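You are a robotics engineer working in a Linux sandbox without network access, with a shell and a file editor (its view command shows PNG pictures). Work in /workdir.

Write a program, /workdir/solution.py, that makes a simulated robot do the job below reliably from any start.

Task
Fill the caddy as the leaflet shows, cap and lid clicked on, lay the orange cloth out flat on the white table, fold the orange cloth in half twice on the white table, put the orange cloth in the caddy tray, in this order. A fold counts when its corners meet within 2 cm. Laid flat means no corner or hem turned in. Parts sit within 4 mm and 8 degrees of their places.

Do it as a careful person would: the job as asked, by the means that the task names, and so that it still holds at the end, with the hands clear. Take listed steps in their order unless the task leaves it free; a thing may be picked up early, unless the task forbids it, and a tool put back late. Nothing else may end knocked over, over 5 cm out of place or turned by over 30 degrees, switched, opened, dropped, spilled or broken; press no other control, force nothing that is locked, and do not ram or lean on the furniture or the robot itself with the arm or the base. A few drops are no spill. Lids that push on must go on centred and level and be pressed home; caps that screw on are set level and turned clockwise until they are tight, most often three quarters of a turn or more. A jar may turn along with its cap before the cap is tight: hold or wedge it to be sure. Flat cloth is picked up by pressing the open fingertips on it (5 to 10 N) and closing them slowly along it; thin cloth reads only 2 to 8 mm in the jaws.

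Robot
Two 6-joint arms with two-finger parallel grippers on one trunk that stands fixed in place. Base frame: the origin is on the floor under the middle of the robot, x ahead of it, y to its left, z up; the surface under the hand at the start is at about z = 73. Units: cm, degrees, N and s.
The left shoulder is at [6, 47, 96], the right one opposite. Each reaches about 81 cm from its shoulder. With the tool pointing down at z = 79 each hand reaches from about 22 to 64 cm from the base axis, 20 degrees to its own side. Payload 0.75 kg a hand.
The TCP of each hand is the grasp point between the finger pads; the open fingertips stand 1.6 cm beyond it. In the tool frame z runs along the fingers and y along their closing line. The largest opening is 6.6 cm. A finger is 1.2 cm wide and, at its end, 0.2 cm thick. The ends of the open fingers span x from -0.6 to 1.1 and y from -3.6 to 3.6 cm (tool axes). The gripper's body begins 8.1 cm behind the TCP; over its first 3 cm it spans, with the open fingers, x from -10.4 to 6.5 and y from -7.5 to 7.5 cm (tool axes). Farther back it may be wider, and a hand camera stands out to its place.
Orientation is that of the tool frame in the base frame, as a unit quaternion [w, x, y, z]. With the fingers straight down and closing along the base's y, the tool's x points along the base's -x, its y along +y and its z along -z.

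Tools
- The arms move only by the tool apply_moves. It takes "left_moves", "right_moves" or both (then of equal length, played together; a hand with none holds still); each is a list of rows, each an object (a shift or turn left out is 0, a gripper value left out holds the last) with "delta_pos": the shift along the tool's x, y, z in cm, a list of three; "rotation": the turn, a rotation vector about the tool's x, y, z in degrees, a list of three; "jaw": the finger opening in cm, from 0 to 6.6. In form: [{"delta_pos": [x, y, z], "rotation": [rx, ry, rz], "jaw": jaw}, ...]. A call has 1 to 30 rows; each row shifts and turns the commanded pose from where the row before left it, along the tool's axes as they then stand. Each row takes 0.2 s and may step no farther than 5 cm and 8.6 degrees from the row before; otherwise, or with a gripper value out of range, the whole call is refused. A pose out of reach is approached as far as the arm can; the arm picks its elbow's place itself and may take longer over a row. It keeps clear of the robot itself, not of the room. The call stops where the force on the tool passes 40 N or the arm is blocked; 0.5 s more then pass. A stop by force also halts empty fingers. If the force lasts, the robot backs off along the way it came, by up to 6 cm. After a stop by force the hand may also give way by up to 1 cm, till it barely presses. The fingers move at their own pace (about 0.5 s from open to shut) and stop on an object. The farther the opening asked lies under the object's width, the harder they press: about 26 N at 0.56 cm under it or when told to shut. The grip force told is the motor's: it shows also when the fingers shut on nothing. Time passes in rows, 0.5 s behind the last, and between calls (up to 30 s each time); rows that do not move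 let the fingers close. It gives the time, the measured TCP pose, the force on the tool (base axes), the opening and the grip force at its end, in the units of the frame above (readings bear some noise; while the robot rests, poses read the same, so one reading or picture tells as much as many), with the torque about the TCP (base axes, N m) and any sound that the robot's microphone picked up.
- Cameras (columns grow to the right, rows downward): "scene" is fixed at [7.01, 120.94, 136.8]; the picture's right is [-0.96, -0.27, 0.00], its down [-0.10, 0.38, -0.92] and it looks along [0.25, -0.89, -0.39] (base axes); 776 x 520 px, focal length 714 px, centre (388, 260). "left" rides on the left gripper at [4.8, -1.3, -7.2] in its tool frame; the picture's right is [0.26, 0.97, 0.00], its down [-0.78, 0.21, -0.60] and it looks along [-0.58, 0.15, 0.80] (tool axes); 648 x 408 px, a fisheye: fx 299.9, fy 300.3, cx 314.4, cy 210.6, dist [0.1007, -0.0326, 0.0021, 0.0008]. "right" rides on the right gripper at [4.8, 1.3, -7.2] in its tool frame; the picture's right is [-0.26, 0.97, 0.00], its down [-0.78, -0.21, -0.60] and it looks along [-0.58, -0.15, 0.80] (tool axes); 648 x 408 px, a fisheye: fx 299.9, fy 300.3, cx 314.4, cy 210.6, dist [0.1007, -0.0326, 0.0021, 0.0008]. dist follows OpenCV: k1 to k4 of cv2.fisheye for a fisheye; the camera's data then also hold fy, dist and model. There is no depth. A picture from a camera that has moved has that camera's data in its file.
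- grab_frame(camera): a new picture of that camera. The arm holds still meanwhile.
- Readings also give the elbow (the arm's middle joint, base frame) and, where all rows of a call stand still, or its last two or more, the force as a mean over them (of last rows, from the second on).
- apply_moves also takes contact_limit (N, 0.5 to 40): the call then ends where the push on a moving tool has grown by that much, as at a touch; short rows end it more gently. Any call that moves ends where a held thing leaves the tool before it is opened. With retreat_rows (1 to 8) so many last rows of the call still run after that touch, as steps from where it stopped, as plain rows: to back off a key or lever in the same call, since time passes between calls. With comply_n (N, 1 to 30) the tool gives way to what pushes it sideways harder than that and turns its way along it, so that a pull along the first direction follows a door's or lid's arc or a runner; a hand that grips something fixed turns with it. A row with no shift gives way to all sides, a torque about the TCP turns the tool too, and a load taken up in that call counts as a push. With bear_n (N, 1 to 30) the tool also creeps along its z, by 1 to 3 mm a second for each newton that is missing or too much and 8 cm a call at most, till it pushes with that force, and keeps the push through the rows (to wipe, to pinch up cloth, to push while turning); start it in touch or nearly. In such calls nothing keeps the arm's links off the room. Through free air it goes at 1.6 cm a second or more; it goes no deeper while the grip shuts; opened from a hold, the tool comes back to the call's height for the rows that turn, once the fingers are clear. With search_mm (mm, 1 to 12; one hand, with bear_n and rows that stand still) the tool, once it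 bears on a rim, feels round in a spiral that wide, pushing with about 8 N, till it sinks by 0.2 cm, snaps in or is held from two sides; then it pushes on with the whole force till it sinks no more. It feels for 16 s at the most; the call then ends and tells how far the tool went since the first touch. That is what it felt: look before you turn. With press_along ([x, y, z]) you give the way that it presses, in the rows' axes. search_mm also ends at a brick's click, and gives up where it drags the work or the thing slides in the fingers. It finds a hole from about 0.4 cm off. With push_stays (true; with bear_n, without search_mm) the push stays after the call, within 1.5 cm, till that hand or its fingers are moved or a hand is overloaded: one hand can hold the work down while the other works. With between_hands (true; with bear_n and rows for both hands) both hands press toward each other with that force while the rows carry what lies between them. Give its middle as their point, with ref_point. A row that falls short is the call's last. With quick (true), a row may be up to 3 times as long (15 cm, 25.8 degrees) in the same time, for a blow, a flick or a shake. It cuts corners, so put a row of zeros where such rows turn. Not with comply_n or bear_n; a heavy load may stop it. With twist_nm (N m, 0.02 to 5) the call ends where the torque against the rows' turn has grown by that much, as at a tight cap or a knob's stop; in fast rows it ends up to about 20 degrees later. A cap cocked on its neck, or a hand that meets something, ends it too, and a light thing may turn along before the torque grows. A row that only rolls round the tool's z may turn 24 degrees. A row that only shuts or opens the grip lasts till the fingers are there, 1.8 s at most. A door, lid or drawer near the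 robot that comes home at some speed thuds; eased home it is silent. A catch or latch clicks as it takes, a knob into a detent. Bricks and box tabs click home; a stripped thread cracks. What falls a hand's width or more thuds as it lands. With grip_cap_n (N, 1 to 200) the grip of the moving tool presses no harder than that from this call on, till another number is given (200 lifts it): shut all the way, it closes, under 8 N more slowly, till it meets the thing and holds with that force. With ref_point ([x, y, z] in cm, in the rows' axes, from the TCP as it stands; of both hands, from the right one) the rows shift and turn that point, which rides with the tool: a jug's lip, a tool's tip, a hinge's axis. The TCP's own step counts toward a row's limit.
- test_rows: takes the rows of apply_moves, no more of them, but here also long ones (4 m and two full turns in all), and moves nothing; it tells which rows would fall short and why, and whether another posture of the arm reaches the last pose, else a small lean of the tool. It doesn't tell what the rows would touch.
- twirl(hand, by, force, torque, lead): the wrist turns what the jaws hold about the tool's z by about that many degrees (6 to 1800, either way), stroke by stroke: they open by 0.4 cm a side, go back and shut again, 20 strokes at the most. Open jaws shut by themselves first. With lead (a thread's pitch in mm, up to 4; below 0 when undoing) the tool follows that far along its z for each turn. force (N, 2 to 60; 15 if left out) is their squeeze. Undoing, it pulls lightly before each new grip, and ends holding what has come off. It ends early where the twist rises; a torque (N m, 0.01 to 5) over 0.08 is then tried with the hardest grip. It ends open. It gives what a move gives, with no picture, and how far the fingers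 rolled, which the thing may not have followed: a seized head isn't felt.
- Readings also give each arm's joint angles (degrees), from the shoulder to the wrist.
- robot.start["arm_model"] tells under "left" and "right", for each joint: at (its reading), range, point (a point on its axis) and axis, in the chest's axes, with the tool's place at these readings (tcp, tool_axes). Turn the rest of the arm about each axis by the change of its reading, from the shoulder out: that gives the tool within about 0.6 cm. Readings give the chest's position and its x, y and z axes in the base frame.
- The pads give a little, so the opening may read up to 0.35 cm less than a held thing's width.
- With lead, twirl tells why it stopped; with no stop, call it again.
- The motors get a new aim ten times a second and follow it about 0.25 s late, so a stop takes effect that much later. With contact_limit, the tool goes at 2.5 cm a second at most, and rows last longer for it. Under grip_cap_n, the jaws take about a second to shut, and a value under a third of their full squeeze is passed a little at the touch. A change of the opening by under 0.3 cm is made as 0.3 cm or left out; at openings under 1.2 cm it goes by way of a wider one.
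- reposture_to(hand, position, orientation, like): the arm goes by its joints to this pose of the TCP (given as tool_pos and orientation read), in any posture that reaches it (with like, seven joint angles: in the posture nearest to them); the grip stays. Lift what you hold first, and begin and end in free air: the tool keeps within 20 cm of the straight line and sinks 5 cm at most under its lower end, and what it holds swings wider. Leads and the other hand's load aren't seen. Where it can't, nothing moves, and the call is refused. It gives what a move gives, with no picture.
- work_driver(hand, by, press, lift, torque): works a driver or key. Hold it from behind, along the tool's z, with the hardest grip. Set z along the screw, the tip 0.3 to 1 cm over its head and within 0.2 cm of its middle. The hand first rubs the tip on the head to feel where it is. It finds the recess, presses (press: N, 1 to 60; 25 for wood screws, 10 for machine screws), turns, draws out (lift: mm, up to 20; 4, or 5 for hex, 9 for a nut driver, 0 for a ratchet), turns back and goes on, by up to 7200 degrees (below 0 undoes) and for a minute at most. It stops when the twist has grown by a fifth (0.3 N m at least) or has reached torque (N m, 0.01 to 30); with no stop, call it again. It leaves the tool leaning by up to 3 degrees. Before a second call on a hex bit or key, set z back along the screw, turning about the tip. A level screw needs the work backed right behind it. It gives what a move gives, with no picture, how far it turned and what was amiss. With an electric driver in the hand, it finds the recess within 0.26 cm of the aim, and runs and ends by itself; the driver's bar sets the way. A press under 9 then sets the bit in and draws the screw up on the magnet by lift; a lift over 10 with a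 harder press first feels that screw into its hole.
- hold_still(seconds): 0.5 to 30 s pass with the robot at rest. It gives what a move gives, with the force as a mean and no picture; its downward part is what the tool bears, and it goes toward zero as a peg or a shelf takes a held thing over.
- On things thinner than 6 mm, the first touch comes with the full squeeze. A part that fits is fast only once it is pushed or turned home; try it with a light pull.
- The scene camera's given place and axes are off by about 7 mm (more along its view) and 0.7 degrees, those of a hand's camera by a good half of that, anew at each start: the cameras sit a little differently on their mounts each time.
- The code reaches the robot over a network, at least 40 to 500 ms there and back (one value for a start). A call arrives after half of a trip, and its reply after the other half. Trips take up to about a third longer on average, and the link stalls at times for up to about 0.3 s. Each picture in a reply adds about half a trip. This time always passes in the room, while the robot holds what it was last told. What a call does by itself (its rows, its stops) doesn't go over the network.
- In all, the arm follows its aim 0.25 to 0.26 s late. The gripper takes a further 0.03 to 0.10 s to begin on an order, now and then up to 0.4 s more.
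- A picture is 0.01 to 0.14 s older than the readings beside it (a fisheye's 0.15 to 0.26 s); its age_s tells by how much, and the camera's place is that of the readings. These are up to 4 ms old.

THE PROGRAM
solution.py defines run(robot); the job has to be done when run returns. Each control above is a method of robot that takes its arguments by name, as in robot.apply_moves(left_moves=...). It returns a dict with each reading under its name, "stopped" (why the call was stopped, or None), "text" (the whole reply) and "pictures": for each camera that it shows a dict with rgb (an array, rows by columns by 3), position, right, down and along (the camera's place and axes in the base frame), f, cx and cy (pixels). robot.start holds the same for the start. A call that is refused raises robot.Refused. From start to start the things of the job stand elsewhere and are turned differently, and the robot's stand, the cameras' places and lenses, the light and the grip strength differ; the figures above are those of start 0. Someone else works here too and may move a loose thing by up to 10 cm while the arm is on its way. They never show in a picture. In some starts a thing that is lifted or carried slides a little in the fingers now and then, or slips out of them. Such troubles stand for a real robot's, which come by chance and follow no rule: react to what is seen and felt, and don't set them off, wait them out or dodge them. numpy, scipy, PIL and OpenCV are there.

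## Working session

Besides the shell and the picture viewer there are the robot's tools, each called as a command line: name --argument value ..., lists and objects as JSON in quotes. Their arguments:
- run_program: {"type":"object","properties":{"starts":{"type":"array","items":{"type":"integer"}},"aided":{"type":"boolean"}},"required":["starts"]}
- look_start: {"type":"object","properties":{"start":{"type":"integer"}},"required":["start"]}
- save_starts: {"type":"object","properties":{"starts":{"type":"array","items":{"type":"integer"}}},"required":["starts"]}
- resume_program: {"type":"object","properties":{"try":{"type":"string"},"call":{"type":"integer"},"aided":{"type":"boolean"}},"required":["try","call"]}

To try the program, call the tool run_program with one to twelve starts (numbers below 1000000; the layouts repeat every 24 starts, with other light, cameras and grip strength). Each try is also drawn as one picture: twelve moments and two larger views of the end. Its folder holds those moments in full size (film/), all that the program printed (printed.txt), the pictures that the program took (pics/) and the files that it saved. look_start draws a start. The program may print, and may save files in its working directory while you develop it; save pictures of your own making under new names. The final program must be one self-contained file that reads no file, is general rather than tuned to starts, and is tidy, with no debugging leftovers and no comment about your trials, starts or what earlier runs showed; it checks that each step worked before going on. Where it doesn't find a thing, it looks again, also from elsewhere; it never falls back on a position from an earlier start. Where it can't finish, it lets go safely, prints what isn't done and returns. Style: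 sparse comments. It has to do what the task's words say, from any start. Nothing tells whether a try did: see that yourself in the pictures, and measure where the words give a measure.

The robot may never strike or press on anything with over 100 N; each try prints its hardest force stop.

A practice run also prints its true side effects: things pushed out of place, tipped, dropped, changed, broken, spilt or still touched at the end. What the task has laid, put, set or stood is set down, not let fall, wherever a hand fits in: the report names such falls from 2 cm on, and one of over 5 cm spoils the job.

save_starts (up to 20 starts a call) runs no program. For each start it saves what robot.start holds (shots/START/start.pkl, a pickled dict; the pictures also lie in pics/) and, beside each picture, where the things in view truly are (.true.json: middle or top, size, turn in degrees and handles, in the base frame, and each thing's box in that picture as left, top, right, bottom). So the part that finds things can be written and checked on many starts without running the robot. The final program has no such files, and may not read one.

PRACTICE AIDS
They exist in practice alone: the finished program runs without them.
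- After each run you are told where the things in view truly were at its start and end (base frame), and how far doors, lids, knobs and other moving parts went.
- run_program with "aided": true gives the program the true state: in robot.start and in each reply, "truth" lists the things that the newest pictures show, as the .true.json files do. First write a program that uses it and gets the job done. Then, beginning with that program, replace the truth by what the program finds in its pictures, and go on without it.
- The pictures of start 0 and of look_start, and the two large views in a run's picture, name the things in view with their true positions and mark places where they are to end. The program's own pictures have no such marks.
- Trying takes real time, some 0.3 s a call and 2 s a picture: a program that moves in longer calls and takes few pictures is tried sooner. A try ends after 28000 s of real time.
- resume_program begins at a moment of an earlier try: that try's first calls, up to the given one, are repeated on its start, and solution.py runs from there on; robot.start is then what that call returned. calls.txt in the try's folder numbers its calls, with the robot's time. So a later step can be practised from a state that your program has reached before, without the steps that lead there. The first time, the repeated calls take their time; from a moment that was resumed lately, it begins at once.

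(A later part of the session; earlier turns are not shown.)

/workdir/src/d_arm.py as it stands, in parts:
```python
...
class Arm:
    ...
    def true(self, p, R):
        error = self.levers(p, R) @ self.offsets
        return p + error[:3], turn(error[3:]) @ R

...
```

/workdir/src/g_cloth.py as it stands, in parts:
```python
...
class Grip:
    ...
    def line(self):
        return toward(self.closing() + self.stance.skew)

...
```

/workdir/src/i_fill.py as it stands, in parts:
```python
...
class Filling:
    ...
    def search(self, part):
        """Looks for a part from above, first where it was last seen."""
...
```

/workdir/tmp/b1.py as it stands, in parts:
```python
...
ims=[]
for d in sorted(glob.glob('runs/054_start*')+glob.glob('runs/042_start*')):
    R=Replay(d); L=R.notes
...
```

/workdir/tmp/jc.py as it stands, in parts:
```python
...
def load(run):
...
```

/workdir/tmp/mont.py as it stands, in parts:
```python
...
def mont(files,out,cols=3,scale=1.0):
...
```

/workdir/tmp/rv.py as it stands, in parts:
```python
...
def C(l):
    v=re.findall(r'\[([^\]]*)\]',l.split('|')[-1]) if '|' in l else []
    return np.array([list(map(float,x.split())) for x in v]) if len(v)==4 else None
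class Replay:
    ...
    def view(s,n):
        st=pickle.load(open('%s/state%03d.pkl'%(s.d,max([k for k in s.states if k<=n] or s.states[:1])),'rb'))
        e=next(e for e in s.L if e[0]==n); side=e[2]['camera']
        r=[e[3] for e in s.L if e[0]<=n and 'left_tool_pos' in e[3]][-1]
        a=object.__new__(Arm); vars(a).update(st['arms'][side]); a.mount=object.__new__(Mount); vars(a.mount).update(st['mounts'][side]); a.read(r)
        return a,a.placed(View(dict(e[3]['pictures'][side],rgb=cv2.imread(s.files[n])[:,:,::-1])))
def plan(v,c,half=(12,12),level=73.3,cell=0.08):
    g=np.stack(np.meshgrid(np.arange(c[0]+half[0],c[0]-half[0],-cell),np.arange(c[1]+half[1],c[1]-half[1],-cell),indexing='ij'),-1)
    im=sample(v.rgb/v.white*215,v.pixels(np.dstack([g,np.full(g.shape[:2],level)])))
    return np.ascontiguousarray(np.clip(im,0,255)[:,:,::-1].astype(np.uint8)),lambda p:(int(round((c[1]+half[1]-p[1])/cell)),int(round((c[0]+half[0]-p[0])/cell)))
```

```bash
cd /workdir; grep -n "" runs/054_start116/notes.txt | sed -n '/SURVEY 5/,$p' | cut -c1-260
```

```text
94:191 SURVEY 5 area 0.99 open 0.96 [ 25.4  15.7  73.1  28.2 -11.1  73.3  54.6  -9.   73.1  52.7  17.7  73.4] [26.5 26.8 26.9 27.4 37.8 38.2] sides [26.3 26.  26.4 27. ] diag [37.5 37.2] stray 0.6 t 916
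95:201   Hem l 0 corner [52.8 17.4] off [ 0.  -0.7  0.3] yaw -84 skew 0 pitch 0 op 3.4 depth 2.01 inset 3.24 level 0.08 margin 1.35 GAP 0.17
96:201   Hem r 0 corner [55.3 -9.1] off [0.5 0.8 0.9] yaw 76 skew -20 pitch 24 op 3.75 depth 2.0 inset 3.87 level 0.46 margin 1.3 GAP 0.2
97:203    land l target [28.  15.2] seen (array([26.7, 15.4]), 87) L [38.1 12.9 83.3] 0.17 R [39.8 -6.6 82.9] 0.20 | [26.8 15.4 73.1] [ 30.6 -11.2  73.3] [41.2 -8.  83. ] [39.9 14.6 82.8]
98:204    land r target [ 30.8 -10.9] seen (array([ 31.2, -11.3]), 92) L [38.1 12.9 83.3] 0.17 R [39.8 -6.6 82.9] 0.20 | [26.8 15.4 73.1] [ 30.6 -11.2  73.3] [41.2 -8.  83. ] [39.9 14.6 82.8]
99:206    land l target [26.7 15.4] seen (array([26.7, 15.5]), 88) L [33.2 12.5 80. ] 0.17 R [36.1 -7.2 79.4] 0.20 | [26.8 15.4 73.1] [ 30.6 -11.2  73.3] [37.5 -8.5 79.6] [35.  14.2 79.7]
100:207    land r target [ 31.2 -11.3] seen (array([ 31.2, -11.2]), 94) L [33.2 12.5 80. ] 0.17 R [36.1 -7.2 79.4] 0.20 | [26.8 15.4 73.1] [ 30.6 -11.2  73.3] [37.5 -8.5 79.6] [35.  14.2 79.7]
101:209    over [array([28.9, 12.4, 76.2]), array([32.6, -7.2, 76.6])] L [28.7 12.5 75.5] 0.17 R [32.9 -7.  76.5] 0.20 | 
102:212    down [array([28.9, 12.4, 74.3]), array([32.6, -7.2, 74.7])] L [28.8 12.5 74.3] 0.17 R [32.9 -7.  74.6] 0.20 | [26.2 15.6 73.1] [ 30.9 -11.2  73.3] [33.4 -9.1 74.7] [30.1 14.4 74.1]
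103:214    released | [26.2 15.6 73.1] [ 30.9 -11.3  73.4] [ 30.2 -10.1  74.8] [27.8 15.2 75.2]
104:217    landed l 0 [26.5 15.7] True creased 1.31 | [26.2 15.6 73.1] [ 30.9 -11.3  73.4] [ 30.2 -10.1  74.8] [27.8 15.2 75.2]
105:220    wipe0 [26.5 15.7] 0 0 L [29.4 13.  73.2] 0.56 | 
106:224    landed l 1 [26.8 16.2] True creased 1.09 | [26.6 15.9 73.1] [ 30.7 -11.2  73.4] [ 29.9 -10.   74.8] [27.3 16.1 74.5]
107:227    landed r 0 [ 31.2 -11.1] True creased 0.82 | [26.6 15.9 73.1] [ 30.7 -11.2  73.4] [ 29.9 -10.   74.8] [27.3 16.1 74.5]
108:230    wipe0 [ 31.2 -11.1] 0 0 R [34.  -7.4 73.5] 0.56 | 
109:234    landed r 1 [ 31.3 -11. ] True creased 0.77 | [26.6 16.1 73.1] [ 31.2 -11.   73.4] [ 29.9 -10.3  74.3] [27.3 16.3 74.5]
110:234    FOLD1 True | 
111:236 SURVEY 6 area 0.52 open 0.50 [ 26.6  16.1  73.1  31.2 -11.   73.4  29.9 -10.3  74.3  27.3  16.3  74.5] [ 1.6  1.7 26.6 26.7 27.5 27.6]  t 1162
112:236    box 28.25 x 13.69 fill 0.973 | 
113:240    slide0 [35.5  3.7 73.4] [18.4 11.4  4.1] | 
114:242    slide1 [37.9  4.5 73.5] [-114.8   -4.   -13.3] | 
115:246 SURVEY 7 area 0.51 open 0.50 [49.5 16.9 73.1 23.4  8.1 73.4 23.8  9.7 74.1 49.8 16.2 74.4] [ 1.5  1.8 26.7 26.8 27.5 27.6]  t 1224
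116:246    box 28.06 x 13.79 fill 0.953 | 
117:250    slide0 [38.7  6.4 73.4] [-64.6   5.2 -11.7] | 
118:252    slide1 [37.6  3.4 73.5] [-92.5   1.1 -14.2] | 
119:256 SURVEY 8 area 0.51 open 0.50 [49.4 13.  73.1 22.1 10.  73.1 22.9 11.3 74.4 49.5 12.2 74.5] [ 1.6  2.  26.6 26.6 27.5 27.5]  t 1272
120:256    box 27.82 x 14.10 fill 0.955 | 
121:259    landed l 0 [49.7 12.9] True creased 0.0 | [49.4 13.  73.1] [22.1 10.  73.1] [22.9 11.3 74.4] [49.5 12.2 74.5]
122:269   Hem l 0 corner [49.8 12.9] off [-1.  -0.5  0.3] yaw 95 skew 0 pitch -8 op 4.85 depth 3.38 inset 3.13 level 0.07 margin 1.2 GAP 0.25
123:269   Hem r 0 corner [51.3 -0.4] off [-0.2  1.5  1. ] yaw -105 skew -20 pitch -24 op 3.9 depth 2.47 inset 2.52 level 0.4 margin 1.0 GAP 0.2
124:271    land low 0.0 0.0 L [44.4  9.6 76.9] 0.25 R [45.4  1.6 77.1] 0.20 | [44.4 11.8 77.6] [22.4 10.7 73.3] [23.2 12.  74.3] [44.4 11.3 77.9]
125:273    land l target [28.  11.8] seen (array([27.5, 12.6]), 86) L [38.5  9.3 81.8] 0.25 R [38.3  1.2 82.1] 0.20 | [39.  11.5 82.2] [27.4 11.7 73.4] [28.2 12.9 74.4] [38.9 11.1 82.7]
126:274    land r target [29.1 -2.3] seen (array([28.7, -0.6]), 91) L [38.5  9.3 81.8] 0.25 R [38.3  1.2 82.1] 0.20 | [39.  11.5 82.2] [27.4 11.7 73.4] [28.2 12.9 74.4] [38.9 11.1 82.7]
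127:276    land l target [27.5 12.6] seen (array([27.4, 13.9]), 58) L [34.5  9.8 78.4] 0.25 R [34.1  2.2 78.9] 0.20 | [35.1 12.  78.8] [27.3 11.7 73.4] [28.2 13.  74.3] [34.9 11.6 79.3]
128:277    land r target [28.7 -0.6] seen (array([28.7, -0.7]), 88) L [34.5  9.8 78.4] 0.25 R [34.1  2.2 78.9] 0.20 | [35.  12.  78.8] [27.3 11.7 73.4] [28.2 13.  74.3] [34.9 11.6 79.3]
129:279    over [array([30.9,  9.7, 75.8]), array([30.8,  2. , 76.4])] L [30.7 10.  74.5] 0.25 R [31.1  2.2 76.1] 0.20 | 
130:282    down [array([30.9,  9.7, 74.5]), array([30.8,  2. , 74.8])] L [30.7 10.  74.5] 0.25 R [31.1  2.2 74.9] 0.20 | [31.2 12.1 75. ] [27.3 11.7 73.5] [28.  13.2 73.7] [31.1 11.6 75.5]
131:284    released | [28.6 12.3 75.8] [26.7 11.3 73.4] [27.4 12.7 73.9] [27.  11.6 73.6]
132:287    landed l 0 [26.8 12.5] True creased 2.64 | [28.6 12.3 75.8] [26.7 11.3 73.4] [27.4 12.7 73.9] [27.  11.6 73.6]
133:290    wipe0 [29.3 10.3] 0 0 L [32.   7.3 73.3] 0.48 | 
134:295    wipe0 [26.8 12.5] 0 8 L [29.5  9.6 73.4] 0.59 | 
135:299    landed l 1 [27.7 12.8] True creased 0.82 | [28.3 12.8 74.8] [27.5 11.2 73.3] [28.1 12.7 73.4] [28.  11.6 73.3]
136:302    landed r 0 [28.7 -0.7] False creased 1.28 | [28.3 12.8 74.8] [27.5 11.2 73.3] [28.1 12.7 73.4] [28.  11.6 73.3]
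137:302    FOLD2 True | 
138:305 SURVEY 9 area 0.26 open 0.25 [28.3 12.8 74.8 27.5 11.2 73.3 28.1 12.7 73.4 28.  11.6 73.3] [0.6 1.1 1.4 1.6 1.9 2.3]  t 1560
139:305    box 14.52 x 13.99 fill 0.928 | 
140:314    repin [-1.22  0.5 ] 2.2 | 
141:319    repin [-0.87  0.46] 1.85 | 
142:325   Hem r 0 corner [42.3 -0.6] off [-0.2 -0.   0.8] yaw 84 skew -10 pitch 20 op 4.9 depth 2.58 inset 6.58 level 0.32 margin 1.95 GAP 0.56
143:326    stow up R [41.7  1.  80.5] 0.14 | 
144:327    trail R [45.  -5.4 77.7] 0.14 | [49.4  5.6 74.1] [45.7  8.1 73.4] [47.3  7.9 73.5] [46.3  7.2 73.7]
145:328    trail R [ 44.7 -16.   77.9] 0.14 | [51.6 -6.2 74.3] [48.7 -2.8 73.4] [50.2 -3.4 73.5] [49.  -3.9 73.7]
146:329    trail R [ 44.8 -24.   77.2] 0.14 | [ 52.7 -13.7  75.7] [ 49.9 -10.6  73.1] [ 51.5 -11.3  73.1] [ 50.2 -11.6  73.4]
147:330    trail R [ 44.8 -31.3  75.9] 0.14 | [ 52.5 -20.8  74.3] [ 49.7 -16.9  74. ] [ 51.1 -17.5  74.2] [ 49.8 -18.1  74.3]
148:331    stow down [-0.07 -5.21  2.24] R [ 45.8 -30.2  75.2] 0.14 | 
149:335    landed in tray [-8.45 -7.29] [6.66 7.83] 0.76 | [ 52.7 -20.3  74.7] [ 49.7 -16.9  74. ] [ 51.  -17.3  74.2] [ 49.8 -17.9  74.2]
150:335    box 15.06 x 14.90 fill 0.900 | 
151:END [6.88 4.65 1.7  3.89 8.06 1.   5.19 7.66 1.2  3.99 7.06 1.2 ] [1.  1.3 1.4 3.5 3.8 4.6] 1773
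```

```bash
cd /workdir; cat tmp/mr.py; python3 tmp/mr.py 3 0.75 - 054_start116:203,206,212,214,217,224,227,234,236
```

```text
import sys; sys.path.insert(0,'/workdir/tmp')
from dev import *
# usage: mr.py cols scale crop|- run:n,lo-hi  (pictures by logged call number)
cols,sc,crop=int(sys.argv[1]),float(sys.argv[2]),sys.argv[3]; ims=[]
for a in sys.argv[4:]:
    run,ns=a.split(':'); d='runs/'+run
    G=[e for e in log(d) if e[1]=='grab_frame']
    files=sorted([f for f in glob.glob(d+'/pics/*.png') if not os.path.basename(f).startswith('000')],key=lambda f:int(os.path.basename(f).split('_')[0]))
    files=files[len(files)-len(G):]; calls=[e[0] for e in G]
    for n in ns.split(','):
        if '-' in n: lo,hi=map(int,n.split('-')); ks=[k for k,c in enumerate(calls) if lo<=c<=hi]
        else: ks=[int(np.argmin([abs(c-int(n)) for c in calls]))]
        for k in ks:
            im=cv2.imread(files[k])
            if 'scene' in files[k]: im=cv2.resize(im[100:406,150:636],(648,408))
            if crop!='-':
                x0,y0,x1,y1=map(int,crop.split(',')); im=im[y0:y1,x0:x1]
            im=np.ascontiguousarray(np.clip((im/255.)**0.85*262,0,255).astype(np.uint8)); cv2.putText(im,run.split('start')[-1]+':'+str(calls[k])+files[k].split('_')[-1][0],(5,20),0,.7,(0,160,0),2); ims.append(im)
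mont(ims,'tmp/m.png',cols,sc)
```

View /workdir/tmp/m.png

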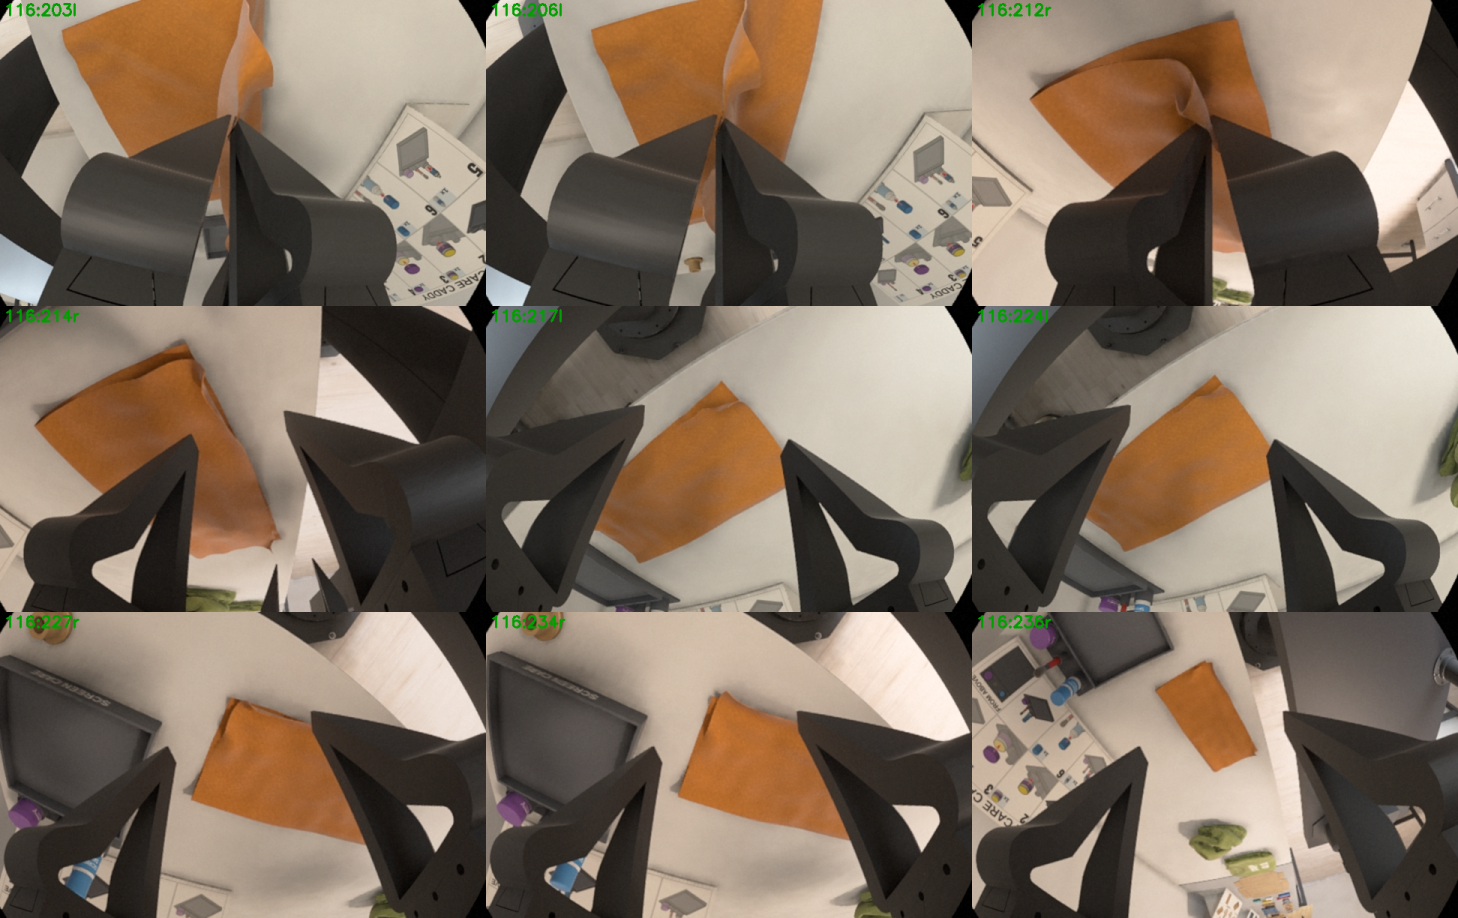

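```bash
cd /workdir; python3 tmp/mr.py 3 1.4 60,0,430,260 054_start116:212 054_start115:230 054_start120:262 054_start121:282 054_start122:285 054_start123:197; grep -h " down " runs/054_start1{15,20,21,22,23}/notes.txt | cut -c1-20
```

```text
223    down [array([
296    down [array([
360    stow down [ 0
271    down [array([
333    down [array([
395    stow down [-0
288    down [array([
365    down [array([
444    stow down [ 0
285    down [array([
366    down [array([
514    down [array([
593    down [array([
201    down [array([
247    down [array([
```

```bash
cd /workdir; python3 tmp/mr.py 3 0.8 - 054_start115:223 054_start120:271 054_start121:288 054_start122:285,514 054_start123:201 054_start115:296 054_start120:333 054_start121:365
```

```text
(no output)
```

View /workdir/tmp/m.png

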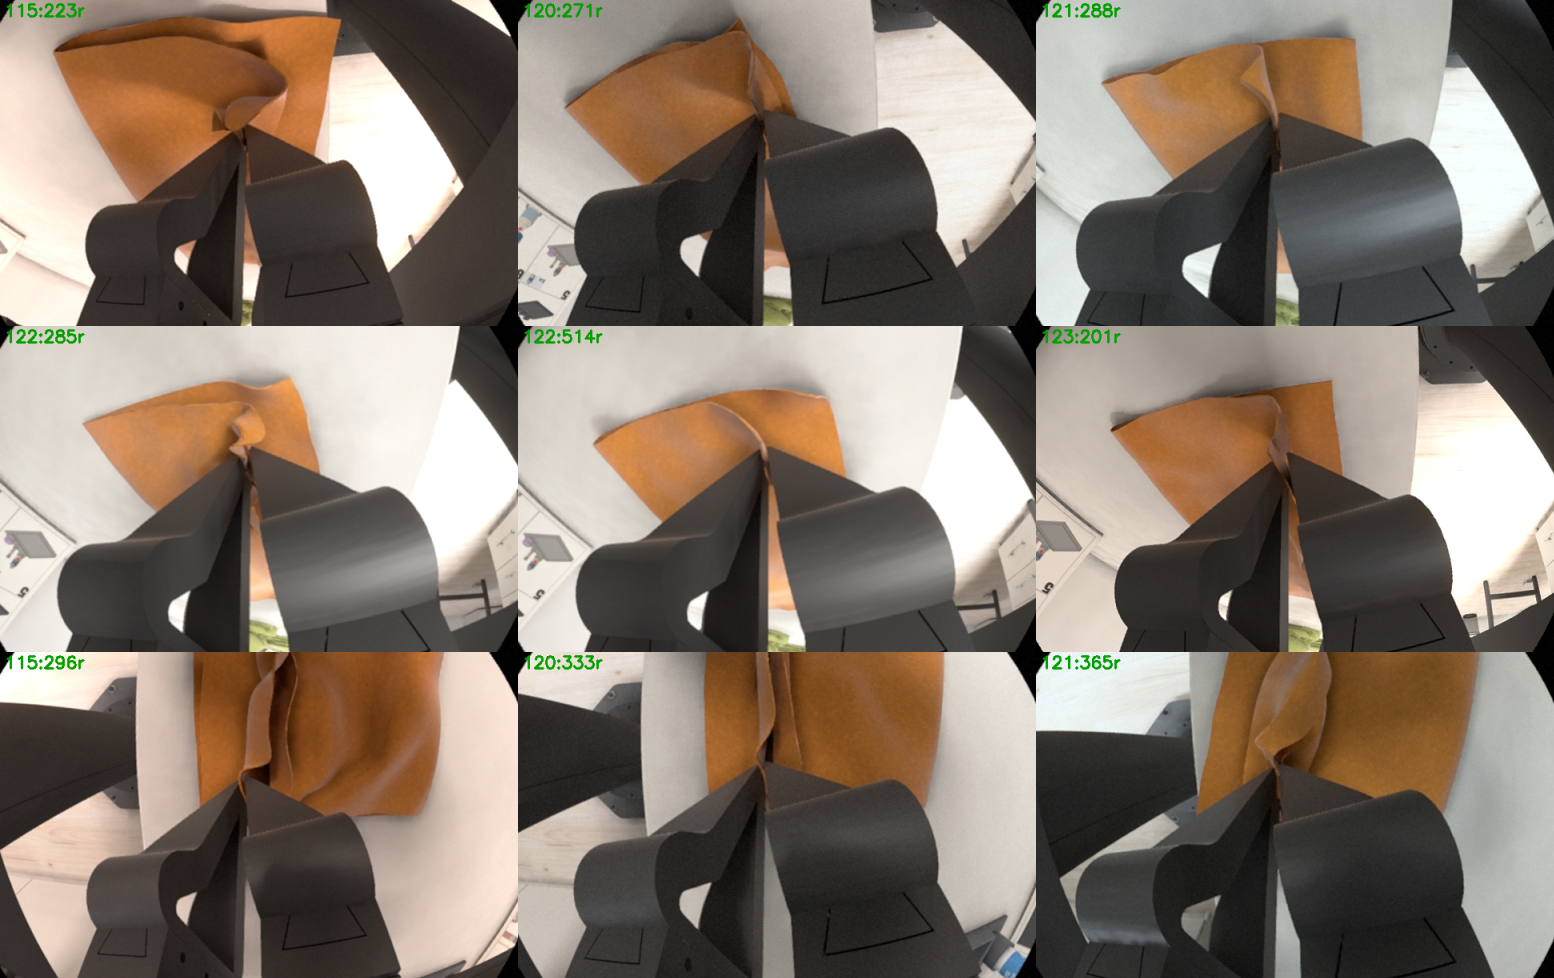

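```bash
cd /workdir; cat > tmp/b2.py <<'EOF'
from rv import *
ims=[]
which=sys.argv[1]
for d in sorted(glob.glob('runs/054_start*')):
    R=Replay(d); L=R.notes
    for k,l in enumerate(L):
        if 'FOLD1' not in l: continue
        j=max(i for i in range(k) if 'SURVEY' in L[i]); S=np.array(list(map(float,re.search(r'\[([^\]]*)\]',L[j]).group(1).split()))).reshape(4,3)
        o=np.argsort(S[:,0]); near=sorted(o[:2],key=lambda i:-S[i,1]); far=sorted(o[2:],key=lambda i:-S[i,1])
        fin=[C(l) for l in L[j:k] if 'landed' in l][-1]; e=(fin[far]-fin[near])
        ls=[l for l in L[j:k] if ' land %s '%which in l][-1:] if which in 'lr' else [l for l in L[j:k] if ' down ' in l]
        n=int(ls[0].split()[0]); c=C(ls[0]); a,v=R.view(n); s=int(a.side=='right')
        p=c[near[s],:2]
        im,f=plan(v,p+(7,-a.sign*3),(11,7),73.3,0.06)
        for q in c: cv2.circle(im,f(q),3,(255,0,0),1)
        for t in (12,13,14,15): cv2.line(im,f(p+(t,a.sign*3)),f(p+(t,a.sign*1.5)),(0,0,255) if t==13 else (0,0,0),1)
        cv2.putText(im,'%s e%.1f z%.1f'%(d[-3:],e[s,0],e[s,2]),(3,15),0,.55,(255,0,0),2); ims.append(im)
mont(ims,'tmp/m.png',5,1.2)
EOF
cd /workdir; python3 tmp/b2.py r
```

```text
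(no output)
```

View /workdir/tmp/m.png

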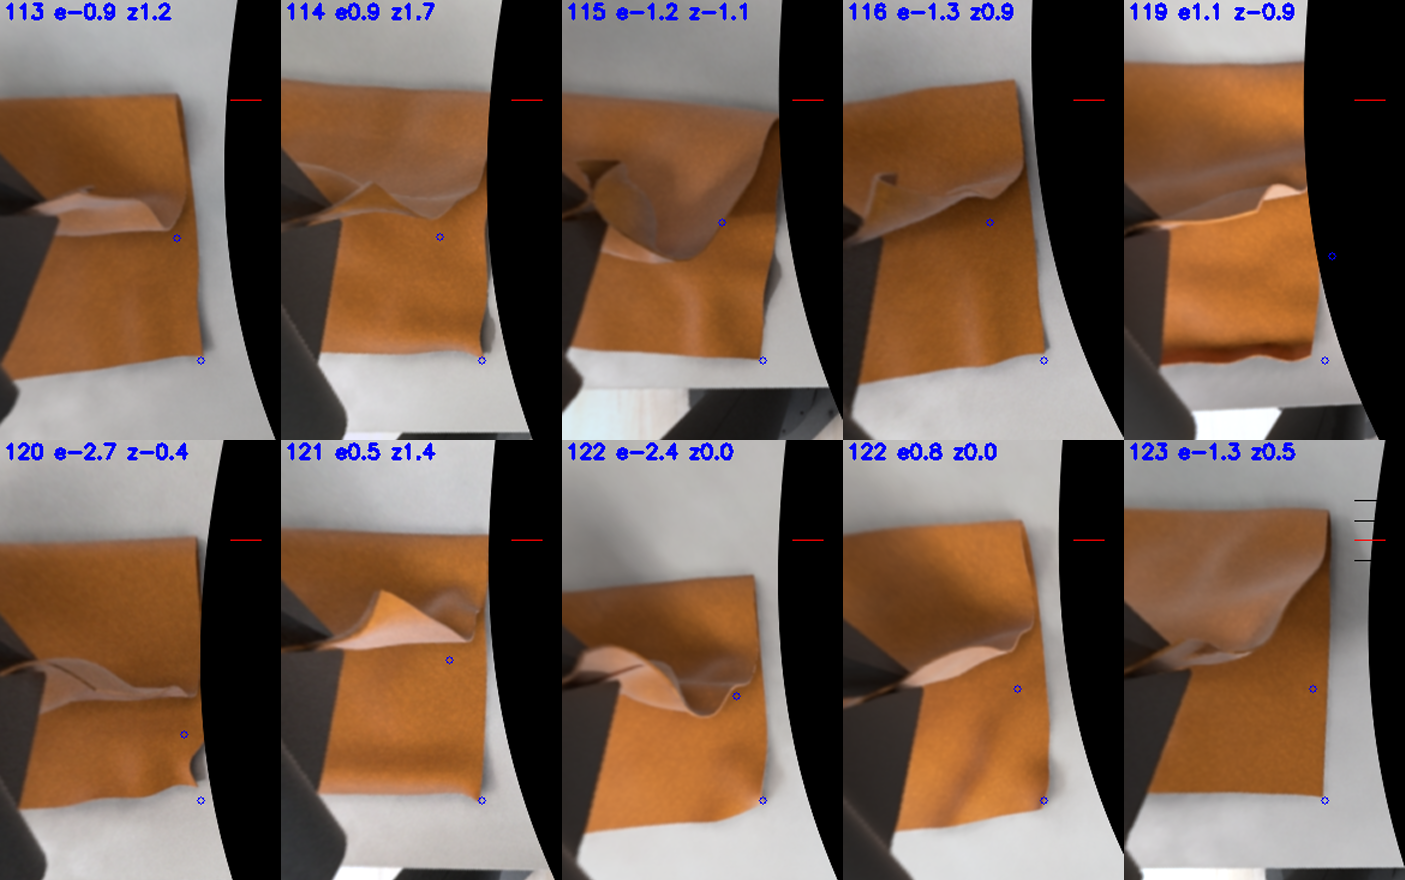

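```bash
cd /workdir; cat > tmp/b3.py <<'EOF'
from rv import *
f=lambda v:'(%s)'%','.join('%4.1f'%x for x in v)
for d in sorted(glob.glob('runs/054_start*')):
    R=Replay(d); L=R.notes
    for k,l in enumerate(L):
        if 'FOLD1' not in l and 'FOLD2' not in l or 'None' in l: continue
        j=max(i for i in range(k) if 'SURVEY' in L[i]); S=np.array(list(map(float,re.search(r'\[([^\]]*)\]',L[j]).group(1).split()))).reshape(4,3)
        o=np.argsort(S[:,0]); two='FOLD2' in l
        near=sorted(o[:2],key=lambda i:-S[i,1]) if not two else sorted(o[:2],key=lambda i:S[i,2]); far=sorted(o[2:],key=lambda i:-S[i,1]) if not two else sorted(o[2:],key=lambda i:S[i,2])
        fin=[C(l) for l in L[j:k] if 'landed' in l][-1]
        for s,side in enumerate('lr'):
            if two and s: continue
            ls=[l for l in L[j:k] if ' land %s '%side in l]; dn=[l for l in L[j:k] if ' down ' in l][0]; rel=[l for l in L[j:k] if ' released ' in l][0]
            w=[l for l in L[j:k] if ' Hem %s '%side in l][-1].split(); dep,lev=float(w[w.index('depth')+1]),float(w[w.index('level')+1])
            tip=lambda l:np.array(list(map(float,re.search(side.upper()+r' \[([^\]]*)\]',l).group(1).split())))
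            N=near[s]; c=C(ls[0])[N]
            print(d[-3:],'F2' if two else 'F1',side,'d%.1f lev%.1f'%(dep,lev),'tip68',f((tip(ls[0])-c)[[0]]),'z+d %.1f'%(tip(ls[0])[2]-73+dep),'drag: lift %.1f 85 %.1f down %.1f rel %.1f'%(c[0]-S[N,0],C(ls[1])[N,0]-c[0],C(dn)[N,0]-C(ls[1])[N,0],C(rel)[N,0]-C(dn)[N,0]),'tipdown-d %.1f'%(tip(dn)[0]-C(dn)[N,0]-dep),'e',f(fin[far[s]]-fin[N]),*([f(fin[far[1]]-fin[near[1]]),f(fin[near[1]]-fin[near[0]])] if two else []))
EOF
python3 tmp/b3.py | sort -k2,2 -s
```

```text
113 F1 l d1.9 lev-0.2 tip68 (10.8) z+d 12.2 drag: lift -0.3 85 0.0 down 0.0 rel -0.1 tipdown-d -0.3 e (-0.8,-1.2, 1.6)
113 F1 r d2.1 lev0.4 tip68 ( 8.8) z+d 12.0 drag: lift 2.5 85 0.0 down 0.1 rel -0.1 tipdown-d 0.0 e (-0.9, 0.3, 1.2)
114 F1 l d2.8 lev0.0 tip68 ( 8.9) z+d 12.3 drag: lift 1.2 85 0.0 down 0.1 rel -0.1 tipdown-d -0.3 e (-0.2,-0.5,-0.1)
114 F1 r d2.3 lev0.0 tip68 ( 9.4) z+d 12.3 drag: lift 0.9 85 0.0 down -1.3 rel -0.3 tipdown-d 0.9 e ( 0.9, 0.5, 1.7)
115 F1 l d2.6 lev0.3 tip68 ( 9.5) z+d 12.7 drag: lift 1.9 85 0.1 down 0.5 rel -0.2 tipdown-d -0.4 e (-2.2, 0.4, 0.2)
115 F1 r d2.2 lev0.2 tip68 (11.3) z+d 12.3 drag: lift -0.8 85 -0.2 down -1.9 rel 0.1 tipdown-d 2.3 e (-1.2, 2.6,-1.1)
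116 F1 l d2.0 lev0.1 tip68 (11.3) z+d 12.3 drag: lift 1.4 85 0.0 down -0.6 rel 0.0 tipdown-d 0.6 e ( 0.7, 0.2, 1.4)
116 F1 r d2.0 lev0.5 tip68 ( 9.2) z+d 11.9 drag: lift 2.4 85 0.0 down 0.3 rel 0.0 tipdown-d 0.0 e (-1.3, 0.7, 0.9)
119 F1 l d2.1 lev0.0 tip68 ( 9.2) z+d 12.4 drag: lift 1.5 85 0.0 down 0.0 rel 0.0 tipdown-d -0.7 e (-2.2,-0.9,-0.8)
119 F1 r d2.1 lev0.3 tip68 (10.7) z+d 12.1 drag: lift 0.8 85 -0.1 down -0.6 rel -0.1 tipdown-d 0.4 e ( 1.1,-0.1,-0.9)
120 F1 l d1.6 lev-0.0 tip68 (10.2) z+d 12.3 drag: lift -0.3 85 0.0 down 0.0 rel -0.1 tipdown-d -0.1 e (-1.4,-1.8, 0.5)
120 F1 r d1.4 lev0.6 tip68 ( 9.0) z+d 12.3 drag: lift 2.8 85 0.0 down -0.5 rel 0.2 tipdown-d -0.1 e (-2.7, 0.3,-0.4)
121 F1 l d2.5 lev0.1 tip68 ( 9.8) z+d 12.4 drag: lift 1.4 85 0.0 down -0.1 rel -0.1 tipdown-d 0.2 e (-0.5,-0.2, 0.7)
121 F1 r d2.6 lev0.0 tip68 ( 9.9) z+d 12.3 drag: lift 0.7 85 0.0 down -0.5 rel -0.3 tipdown-d 0.7 e ( 0.5, 0.7, 1.4)
122 F1 l d2.3 lev0.3 tip68 ( 8.7) z+d 13.1 drag: lift 1.0 85 0.0 down -0.1 rel -0.3 tipdown-d 0.2 e (-1.7, 0.0,-0.2)
122 F1 r d2.2 lev0.0 tip68 ( 6.7) z+d 11.5 drag: lift 2.4 85 0.0 down -0.3 rel -0.3 tipdown-d -0.6 e (-2.4,-0.2, 0.0)
122 F1 l d2.1 lev0.3 tip68 (10.8) z+d 12.4 drag: lift 0.3 85 0.0 down -0.5 rel 0.0 tipdown-d 0.1 e ( 1.3,-0.5, 0.3)
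122 F1 r d2.4 lev0.0 tip68 ( 8.7) z+d 11.5 drag: lift 1.4 85 0.0 down 0.0 rel 0.0 tipdown-d -0.5 e ( 0.8,-0.7, 0.0)
123 F1 l d1.9 lev-0.1 tip68 ( 7.1) z+d 12.2 drag: lift 1.9 85 0.0 down 0.0 rel 0.1 tipdown-d -0.5 e (-2.2, 0.4, 0.0)
123 F1 r d1.8 lev0.4 tip68 ( 7.6) z+d 12.6 drag: lift 1.7 85 0.0 down -0.5 rel 0.0 tipdown-d 0.8 e (-1.3, 0.5, 0.5)
114 F2 l d3.5 lev-0.1 tip68 (23.7) z+d 4.7 drag: lift 5.0 85 -3.4 down -0.1 rel -1.6 tipdown-d 5.0 e ( 2.1,-0.3, 1.2) ( 5.1, 1.0,-0.1) ( 0.5,-0.4, 2.2)
115 F2 l d3.8 lev0.1 tip68 (11.8) z+d 12.2 drag: lift 2.8 85 0.0 down -0.2 rel 0.0 tipdown-d 1.1 e ( 0.9,-1.6, 0.7) (-2.9,-2.7, 0.3) ( 1.0, 3.0, 0.0)
116 F2 l d3.4 lev0.1 tip68 (11.1) z+d 12.2 drag: lift 5.3 85 -0.1 down 0.0 rel -0.6 tipdown-d 0.0 e ( 0.8, 1.6, 1.5) (-0.1,-1.1,-0.1) ( 0.6, 1.5, 0.1)
119 F2 l d3.7 lev0.0 tip68 (10.2) z+d 12.1 drag: lift 2.5 85 -0.1 down -0.2 rel -0.1 tipdown-d -0.2 e (-1.0, 0.6, 0.3) (-2.0,-1.5,-0.9) ( 0.4, 1.6, 1.0)
120 F2 l d3.2 lev0.0 tip68 (10.8) z+d 13.0 drag: lift 3.3 85 -0.2 down 0.4 rel -0.4 tipdown-d -0.2 e (-1.2,-3.5, 1.6) (-1.7, 1.3, 0.1) ( 0.3,-2.6,-0.1)
121 F2 l d3.5 lev-0.0 tip68 (11.3) z+d 12.0 drag: lift 1.8 85 0.0 down 0.2 rel -0.2 tipdown-d -0.5 e (-1.8,-1.9, 1.4) (-2.8,-0.9, 0.4) ( 0.1, 0.0, 0.1)
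122 F2 l d3.4 lev0.2 tip68 (13.4) z+d 13.3 drag: lift -0.7 85 0.0 down 0.3 rel 0.0 tipdown-d 4.2 e ( 2.7,-0.4, 0.7) ( 3.0, 0.5, 1.4) ( 0.5,-2.5, 0.0)
122 F2 l d4.2 lev0.2 tip68 (13.0) z+d 12.2 drag: lift 0.0 85 0.5 down -0.3 rel 0.5 tipdown-d 0.7 e (23.8, 1.1, 3.9) (20.7,-0.5, 3.9) ( 0.3, 0.4, 0.3)
123 F2 l d3.5 lev-0.2 tip68 (12.2) z+d 12.2 drag: lift 0.0 85 0.0 down -1.2 rel 0.1 tipdown-d 0.5 e (-0.8, 1.1, 4.5) (-1.3, 1.2, 0.9) (-0.6, 1.7,-0.2)
```

```bash
cd /workdir; ls -lt --time-style=+%H:%M exp | head -30; ls -d --time-style=+%H:%M -l runs/0[3-5]* | awk '{print $6,$7}' | awk -F'[ _/]' '{k=$3; if(k!=p) printf "\n%s %s:",$1,k; printf " %s",$4; p=k}'; ls -d src*
```

```text
total 120
-rw-r--r-- 1 agent agent 3889 13:25 clothlog.py
-rw-r--r-- 1 agent agent  702 13:25 g1.py
-rw-r--r-- 1 agent agent 3781 13:02 m1.py
-rw-r--r-- 1 agent agent  909 10:54 k2.py
-rw-r--r-- 1 agent agent  744 10:53 k3.py
-rw-r--r-- 1 agent agent 1565 10:20 k1.py
-rw-r--r-- 1 agent agent 1507 09:34 j1.py
-rw-r--r-- 1 agent agent  747 09:11 h1.py
-rw-r--r-- 1 agent agent 1615 09:01 h2.py
-rw-r--r-- 1 agent agent 3431 07:25 common.py
-rw-r--r-- 1 agent agent  931 06:39 f8.py
-rw-r--r-- 1 agent agent  526 05:54 p2.py
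-rw-r--r-- 1 agent agent  986 05:45 e3.py
-rw-r--r-- 1 agent agent  602 05:21 p1.py
-rw-r--r-- 1 agent agent 5922 04:45 f7.py
-rw-r--r-- 1 agent agent 3072 04:29 f6.py
-rw-r--r-- 1 agent agent 3651 04:21 f5.py
-rw-r--r-- 1 agent agent 2666 03:52 f4.py
-rw-r--r-- 1 agent agent 1809 03:52 scoop.py
-rw-r--r-- 1 agent agent 2814 03:39 f3.py
-rw-r--r-- 1 agent agent 2401 03:19 f2.py
-rw-r--r-- 1 agent agent 2700 02:29 f1.py
-rw-r--r-- 1 agent agent 1172 01:59 c5.py
-rw-r--r-- 1 agent agent  737 01:16 c4.py
-rw-r--r-- 1 agent agent 2944 00:41 c3.py
-rw-r--r-- 1 agent agent 1275 00:28 c2.py
-rw-r--r-- 1 agent agent 1333 00:11 c1.py
-rw-r--r-- 1 agent agent  796 23:59 e2.py
-rw-r--r-- 1 agent agent 1077 23:53 e1.py

06:19 030: start10 start13 start17 start21 start3 start36 start4 start6 start8 start9
06:51 031: start3
07:12 032: start7
07:58 033: start0 start16 start17 start2 start21 start3 start36 start4 start5 start7 start8 start9
08:58 034: start16
09:09 035: start16
09:13 036: start16
09:23 037: start16
10:14 038: start0 start16 start17 start2 start21 start3 start36 start4 start5 start7 start8 start9
10:30 039: start0
10:47 040: start0
11:04 041: start0
12:04 042: start101 start102 start103 start104 start105 start106 start107 start108 start109 start110 start111 start112
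12:43 043: start110
12:46 044: start110
12:48 045: start110
12:50 046: start110
12:52 047: start110
12:57 048: start110
12:59 049: start110
13:01 050: start110
13:04 051: start110
13:06 052: start110
13:11 053: start110
14:16 054: start113 start114 start115 start116 start117 start118 start119 start120 start121 start122 start123 start124src
src_bak10
src_bak12
src_bak13
src_bak14
src_bak15
```

```bash
cd /workdir; cp -r src src_bak16; grep -H ROOM runs/054_start*/notes.txt runs/042_start*/notes.txt | sed 's/notes.txt:ROOM//' | awk '{print $0}' | tr '\n' ';'; echo; cat tmp/mock.py; grep -n "SURVEY\|slide\|Hem" runs/042_start110/notes.txt | tail -8 | cut -c1-220; python3 - <<'EOF'
import json,glob
for s in (7,16,1,9):
    t=json.load(open(glob.glob('/workdir/shots/%d/pics/*scene*.true.json'%s)[0]))
    t=t if isinstance(t,list) else t.get('things',t)
    for x in t:
        if 'shirt' in x['name'] or 'green' in x['name']: print(s,{k:v for k,v in x.items() if k in('name','centre','size','top','middle')})
EOF
```

```text
runs/054_start113/ 24.7 -11.36 45.0;runs/054_start114/ 24.95 -25.81 32.69;runs/054_start115/ 24.7 -20.68 38.82;runs/054_start116/ 24.95 -15.6 45.0;runs/054_start117/ 30.45 -20.41 38.59;runs/054_start118/ 23.2 -19.03 39.47;runs/054_start119/ 23.95 -15.59 45.0;runs/054_start120/ 25.2 -15.4 45.0;runs/054_start121/ 25.2 -25.64 32.36;runs/054_start122/ 29.95 -20.96 37.54;runs/054_start123/ 29.45 -21.02 38.48;runs/054_start124/ 24.95 -10.71 45.0;runs/042_start101/ 24.7 -11.2 45.0;runs/042_start102/ 24.7 -15.66 45.0;runs/042_start103/ 25.7 -30.73 28.77;runs/042_start104/ 24.95 -20.54 39.96;runs/042_start105/ 24.95 -25.74 33.26;runs/042_start106/ 25.2 -26.03 32.47;runs/042_start107/ 24.95 -15.6 45.0;runs/042_start108/ 30.2 -15.3 45.0;runs/042_start109/ 24.95 -15.55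 45.0;runs/042_start110/ 24.7 -15.18 45.0;runs/042_start111/ 25.2 -20.48 39.52;runs/042_start112/ 24.95 -30.73 28.77;
from dev import *
import time
class Mock:
    class Refused(Exception): pass
    def __init__(s):
        s.start=pickle.load(open('shots/3/start.pkl','rb')); s.r={k:v for k,v in s.start.items() if k.startswith(('left_','right_'))}; s.n=0; s.worst={}; s.label=''; s.rows=0
    def apply_moves(s,**kw):
        tr={}
        for side in ('left','right'):
            p=vec(*s.r[side+'_tool_pos']); w,x,y,z=s.r[side+'_orientation']; R=Rotation.from_quat([x,y,z,w]).as_matrix(); arm=getattr(s.cell,side)
            for row in kw.get(side+'_moves',[]):
                assert norm(row.get('delta_pos',[0]))<=5 and norm(row.get('rotation',[0]))<=8.6
                p=p+R@np.array(row.get('delta_pos',[0,0,0.])); R=R@turn(row.get('rotation',[0,0,0.]))
                tr.setdefault(side,[]).append(arm.as_pose(p,R))
                if 'jaw' in row: assert 0<=row['jaw']<=6.6; s.r[side+'_finger_gap']=max(0.18,row['jaw'])
                if 'bear_n' not in kw:
                    q=arm.as_pose(p,R); o=s.worst.setdefault(s.label,[9,9,0,9]); o[0]=min(o[0],arm.spare(q)); o[1]=min(o[1],clearance(q,s.r[side+'_finger_gap'],s.balls)); o[2]=max(o[2],norm(q[4:]))
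                    if clearance(q,s.r[side+'_finger_gap'],s.balls)<-1: print('      NEAR',s.label,s.n,side,q.round(),sys._getframe(2).f_code.co_name,sys._getframe(3).f_code.co_name)
                    if arm.spare(q)<-0.3: print('      REACH',s.label,s.n,side,q.round(),round(arm.spare(q),1))
            if 'bear_n' in kw and side+'_moves' in kw: p[2]+=73-tip_of(arm.as_pose(p,R))[2]; arm.command=(p,R)
            s.r[side+'_tool_pos']=p.tolist(); s.r[side+'_orientation']=np.roll(Rotation.from_matrix(R).as_quat(),1).tolist()
        o=s.worst.setdefault(s.label,[9,9,0,9]); k=max(map(len,tr.values()))
        for a,b in zip(*[tr.get(a.side,[a.now]*k) for a in s.cell.arms]): 
            m=clearance(a,1,hand_balls(b)); o[3]=min(o[3],m)
            if m<0 and len(sys.argv)>2: print('      HIT',s.label,s.n,a.round(),b.round(),round(m,1))
        s.n+=1; s.rows+=max(len(kw.get(k,[])) for k in ('left_moves','right_moves')); return dict(s.r,text='',stopped=None)
POLY=[None]
def fake(view,points):
    m=np.zeros(points.shape[:2],np.uint8); cv2.fillPoly(m,[np.int32((POLY[0]-Sheet.LOW)[:,::-1]/Sheet.CELL*16)],1,8,4); return np.float32(m)
Sheet.cloth_in=staticmethod(fake); Arm.look=lambda s:None; Arm.SAG=np.zeros(6); Arm.PLAY=np.zeros(6); Cell.find_caddy=lambda *a:None; _d=Sheet.depth; Sheet.depth=lambda s,p:-5 if sys._getframe(2).f_code.co_name=='turn_over' and np.ndim(p)==1 else _d(s,p)
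CR=[0]
def creased(s,c,i): CR[0]+=1; return 2.5*(CR[0]%2)
Sheet.creased=creased
def rect(x0,x1,y0,y1): return np.array([(x0,y0),(x1,y0),(x1,y1),(x0,y1)],float)
def setup(tx,ty):
    rb=Mock(); c=Cell(rb); rb.cell=c; c.caddy=Caddy((tx,ty),0)
    for p in c.parts: p.placed=True
    c.set_caddy(c.caddy); front=tx-20.5; back=front+37; left=ty+66
    c.fixtures += [(back + 1 + z / 2, y, TABLE + z, 1) for y in np.arange(ty-10, 40, 2) for z in range(0, 27, 2)]
    c.fixtures += [(x, left + 2 + z / 2, TABLE + z, 2) for x in np.arange(front + 12, back, 2) for z in range(0, 8, 2)]+[(tx-15,ty+4,74,2.2)]
    rb.balls=c.obstacles(); w=Folding(c); w.front,w.right_end,w.left_end=front,ty+9.5,left; c.park(*c.arms)
    return rb,c,w
def d(g): return '%s%s y%d s%d p%d'%(type(g).__name__[0],g.arm.side[0],g.stance.q[3],g.stance.skew,g.stance.pitch)
if __name__=='__main__':
  for tx,ty in ((45.3,-25),(50.3,-25)):
    rb,c,w=setup(tx,ty); f=w.front; y=w.centre_for(27); t0=time.time(); print('tray',tx,ty,'y',y)
    G=[]; Handling.note_grasp=lambda s,g,a:G.append(d(g))
    yy=w.centre_for(38)
    for name,poly in (('tri',np.array([(f+24,yy+18.5),(f+24,yy-18.5),(f+5,yy)])),('square',rect(f+2.5,f+29.5,y-13.5,y+13.5)),('side tuck',rect(f+2.5,f+29.5,y-9,y+13.5)),('side tuck r',rect(f+2.5,f+29.5,y-13.5,y+9)))[:int(sys.argv[1])]:
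        POLY[0]=poly; rb.label='survey'; S=w.survey(); w.doubtful=f+27; rb.label=name
        g=next((p for p in w.pairs(S,0) if w.plan(p)),None)
        if g is None: print('  ',name,'NO PLAN'); continue
        w.take(g); real=w.holding
        span=norm(g[0].corner-g[1].corner)-3.4; w.holding=lambda gs:norm(c.left.tip-c.right.tip)<span+0.3 or sys._getframe(1).f_code.co_name!='spread' or sys._getframe(1).f_lineno>L0
        import inspect; src,l0=inspect.getsourcelines(Spreading.spread); L0=l0+5
        w.spread(g); w.holding=real; print('  ',name,G,[x.corner.round() for x in g],round(g[0].spin)); G.clear()
    n=f+1.6; Folding.note_step=lambda s,l,*a: print("      ",l,*a) if l=="no wipe" else None; POLY[0]=rect(n,n+27,y-13.5,y+13.5); rb.label="tidy"; w.doubtful=1; w.tidied(w.survey())
    POLY[0]=rect(n,n+27,y-13.5,y+13.5); rb.label='survey'; S=w.survey(); rb.label='fold1'; r=w.first_hems(S); print('   flat',w.is_flat(S),bool(r))
    if r: w.turn_over(*r)
    POLY[0]=rect(n,n+13.2,y-13.5,y+13.5); rb.label='slide'
    sl=w.slide; LB=[0]
    def slide(arm,start,goal,yaw,by=0,**k):
        sl(arm,start,goal,yaw,by,**k); POLY[0]=rect(goal[0]-13.5,goal[0]+13.5,goal[1]-6.6+0.5,goal[1]+6.6+0.5); rb.label='fold2'; print('    slide',goal,round(yaw),round(by))
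    w.slide=slide
    def lb(h): LB[0]+=1; return LB[0]<2
    w.left_behind=lb
    print('   ',w.second_fold()); m=POLY[0].mean(0); POLY[0]=rect(max(28,f+1.5),max(28,f+1.5)+13.5,m[1]-6.6,m[1]+6.6)
    rb.label='survey'; S=w.survey(); rb.label='stow'; print('   ',w.folded(S,13.5),w.stow(S),G)
    rb.label='tray'; sl(c.right,c.caddy.origin[:2]+(2,2),c.caddy.origin[:2]-(1,2),90,opening=4.5)
    print('   ',{k:np.round(v,1).tolist() for k,v in rb.worst.items()},rb.rows,round(time.time()-t0))
240:562    slide1 [38.8 -0.2 73. ] [-109.3   -3.4  -13.1] | 
241:565 SURVEY 22 area 0.52 open 0.50 [50.8 10.7 74.1 51.4 11.1 73.1 24.6  8.6 74.1 24.6  7.5 74.1] [ 1.1  1.2 26.3 26.4 26.9 27.1]  t 3003
243:569    slide0 [38.9  3.6 73. ] [-75.1   3.1 -12.8] | 
244:571    slide1 [39.6  0.  73.1] [-85.4   2.4 -13.6] | 
245:574 SURVEY 23 area 0.52 open 0.50 [51.1  6.1 74.1 51.7  6.5 73.1 24.9  7.  74.1 24.8  5.9 74.1] [ 1.1  1.2 26.2 26.3 26.8 26.9]  t 3053
247:584   Hem l 0 corner [51.8  6.3] off [-0.9 -1.  -0. ] yaw 89 skew 0 pitch -20 op 3.55 depth 2.31 inset 3.0 level -0.13 margin 1.2 GAP 0.38
248:584   Hem r 0 corner [52.4 -7. ] off [-0.4 -0.2  1. ] yaw -101 skew -10 pitch -16 op 3.55 depth 2.4 inset 2.11 level 0.49 margin 0.95 GAP 0.16
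274:673 SURVEY 24 area 0.27 open 0.27 [29.3  4.9 73.6 43.6 -5.2 73.5 30.3  5.9 74.1 29.4  4.5 73.5] [ 0.4  1.5  1.8 17.2 17.3 17.5]  t 3724
7 {'name': 'green t-shirt', 'centre': [50.2, 34.1, 76.5]}
9 {'name': 'green t-shirt', 'centre': [50.2, 39.1, 76.5]}
```

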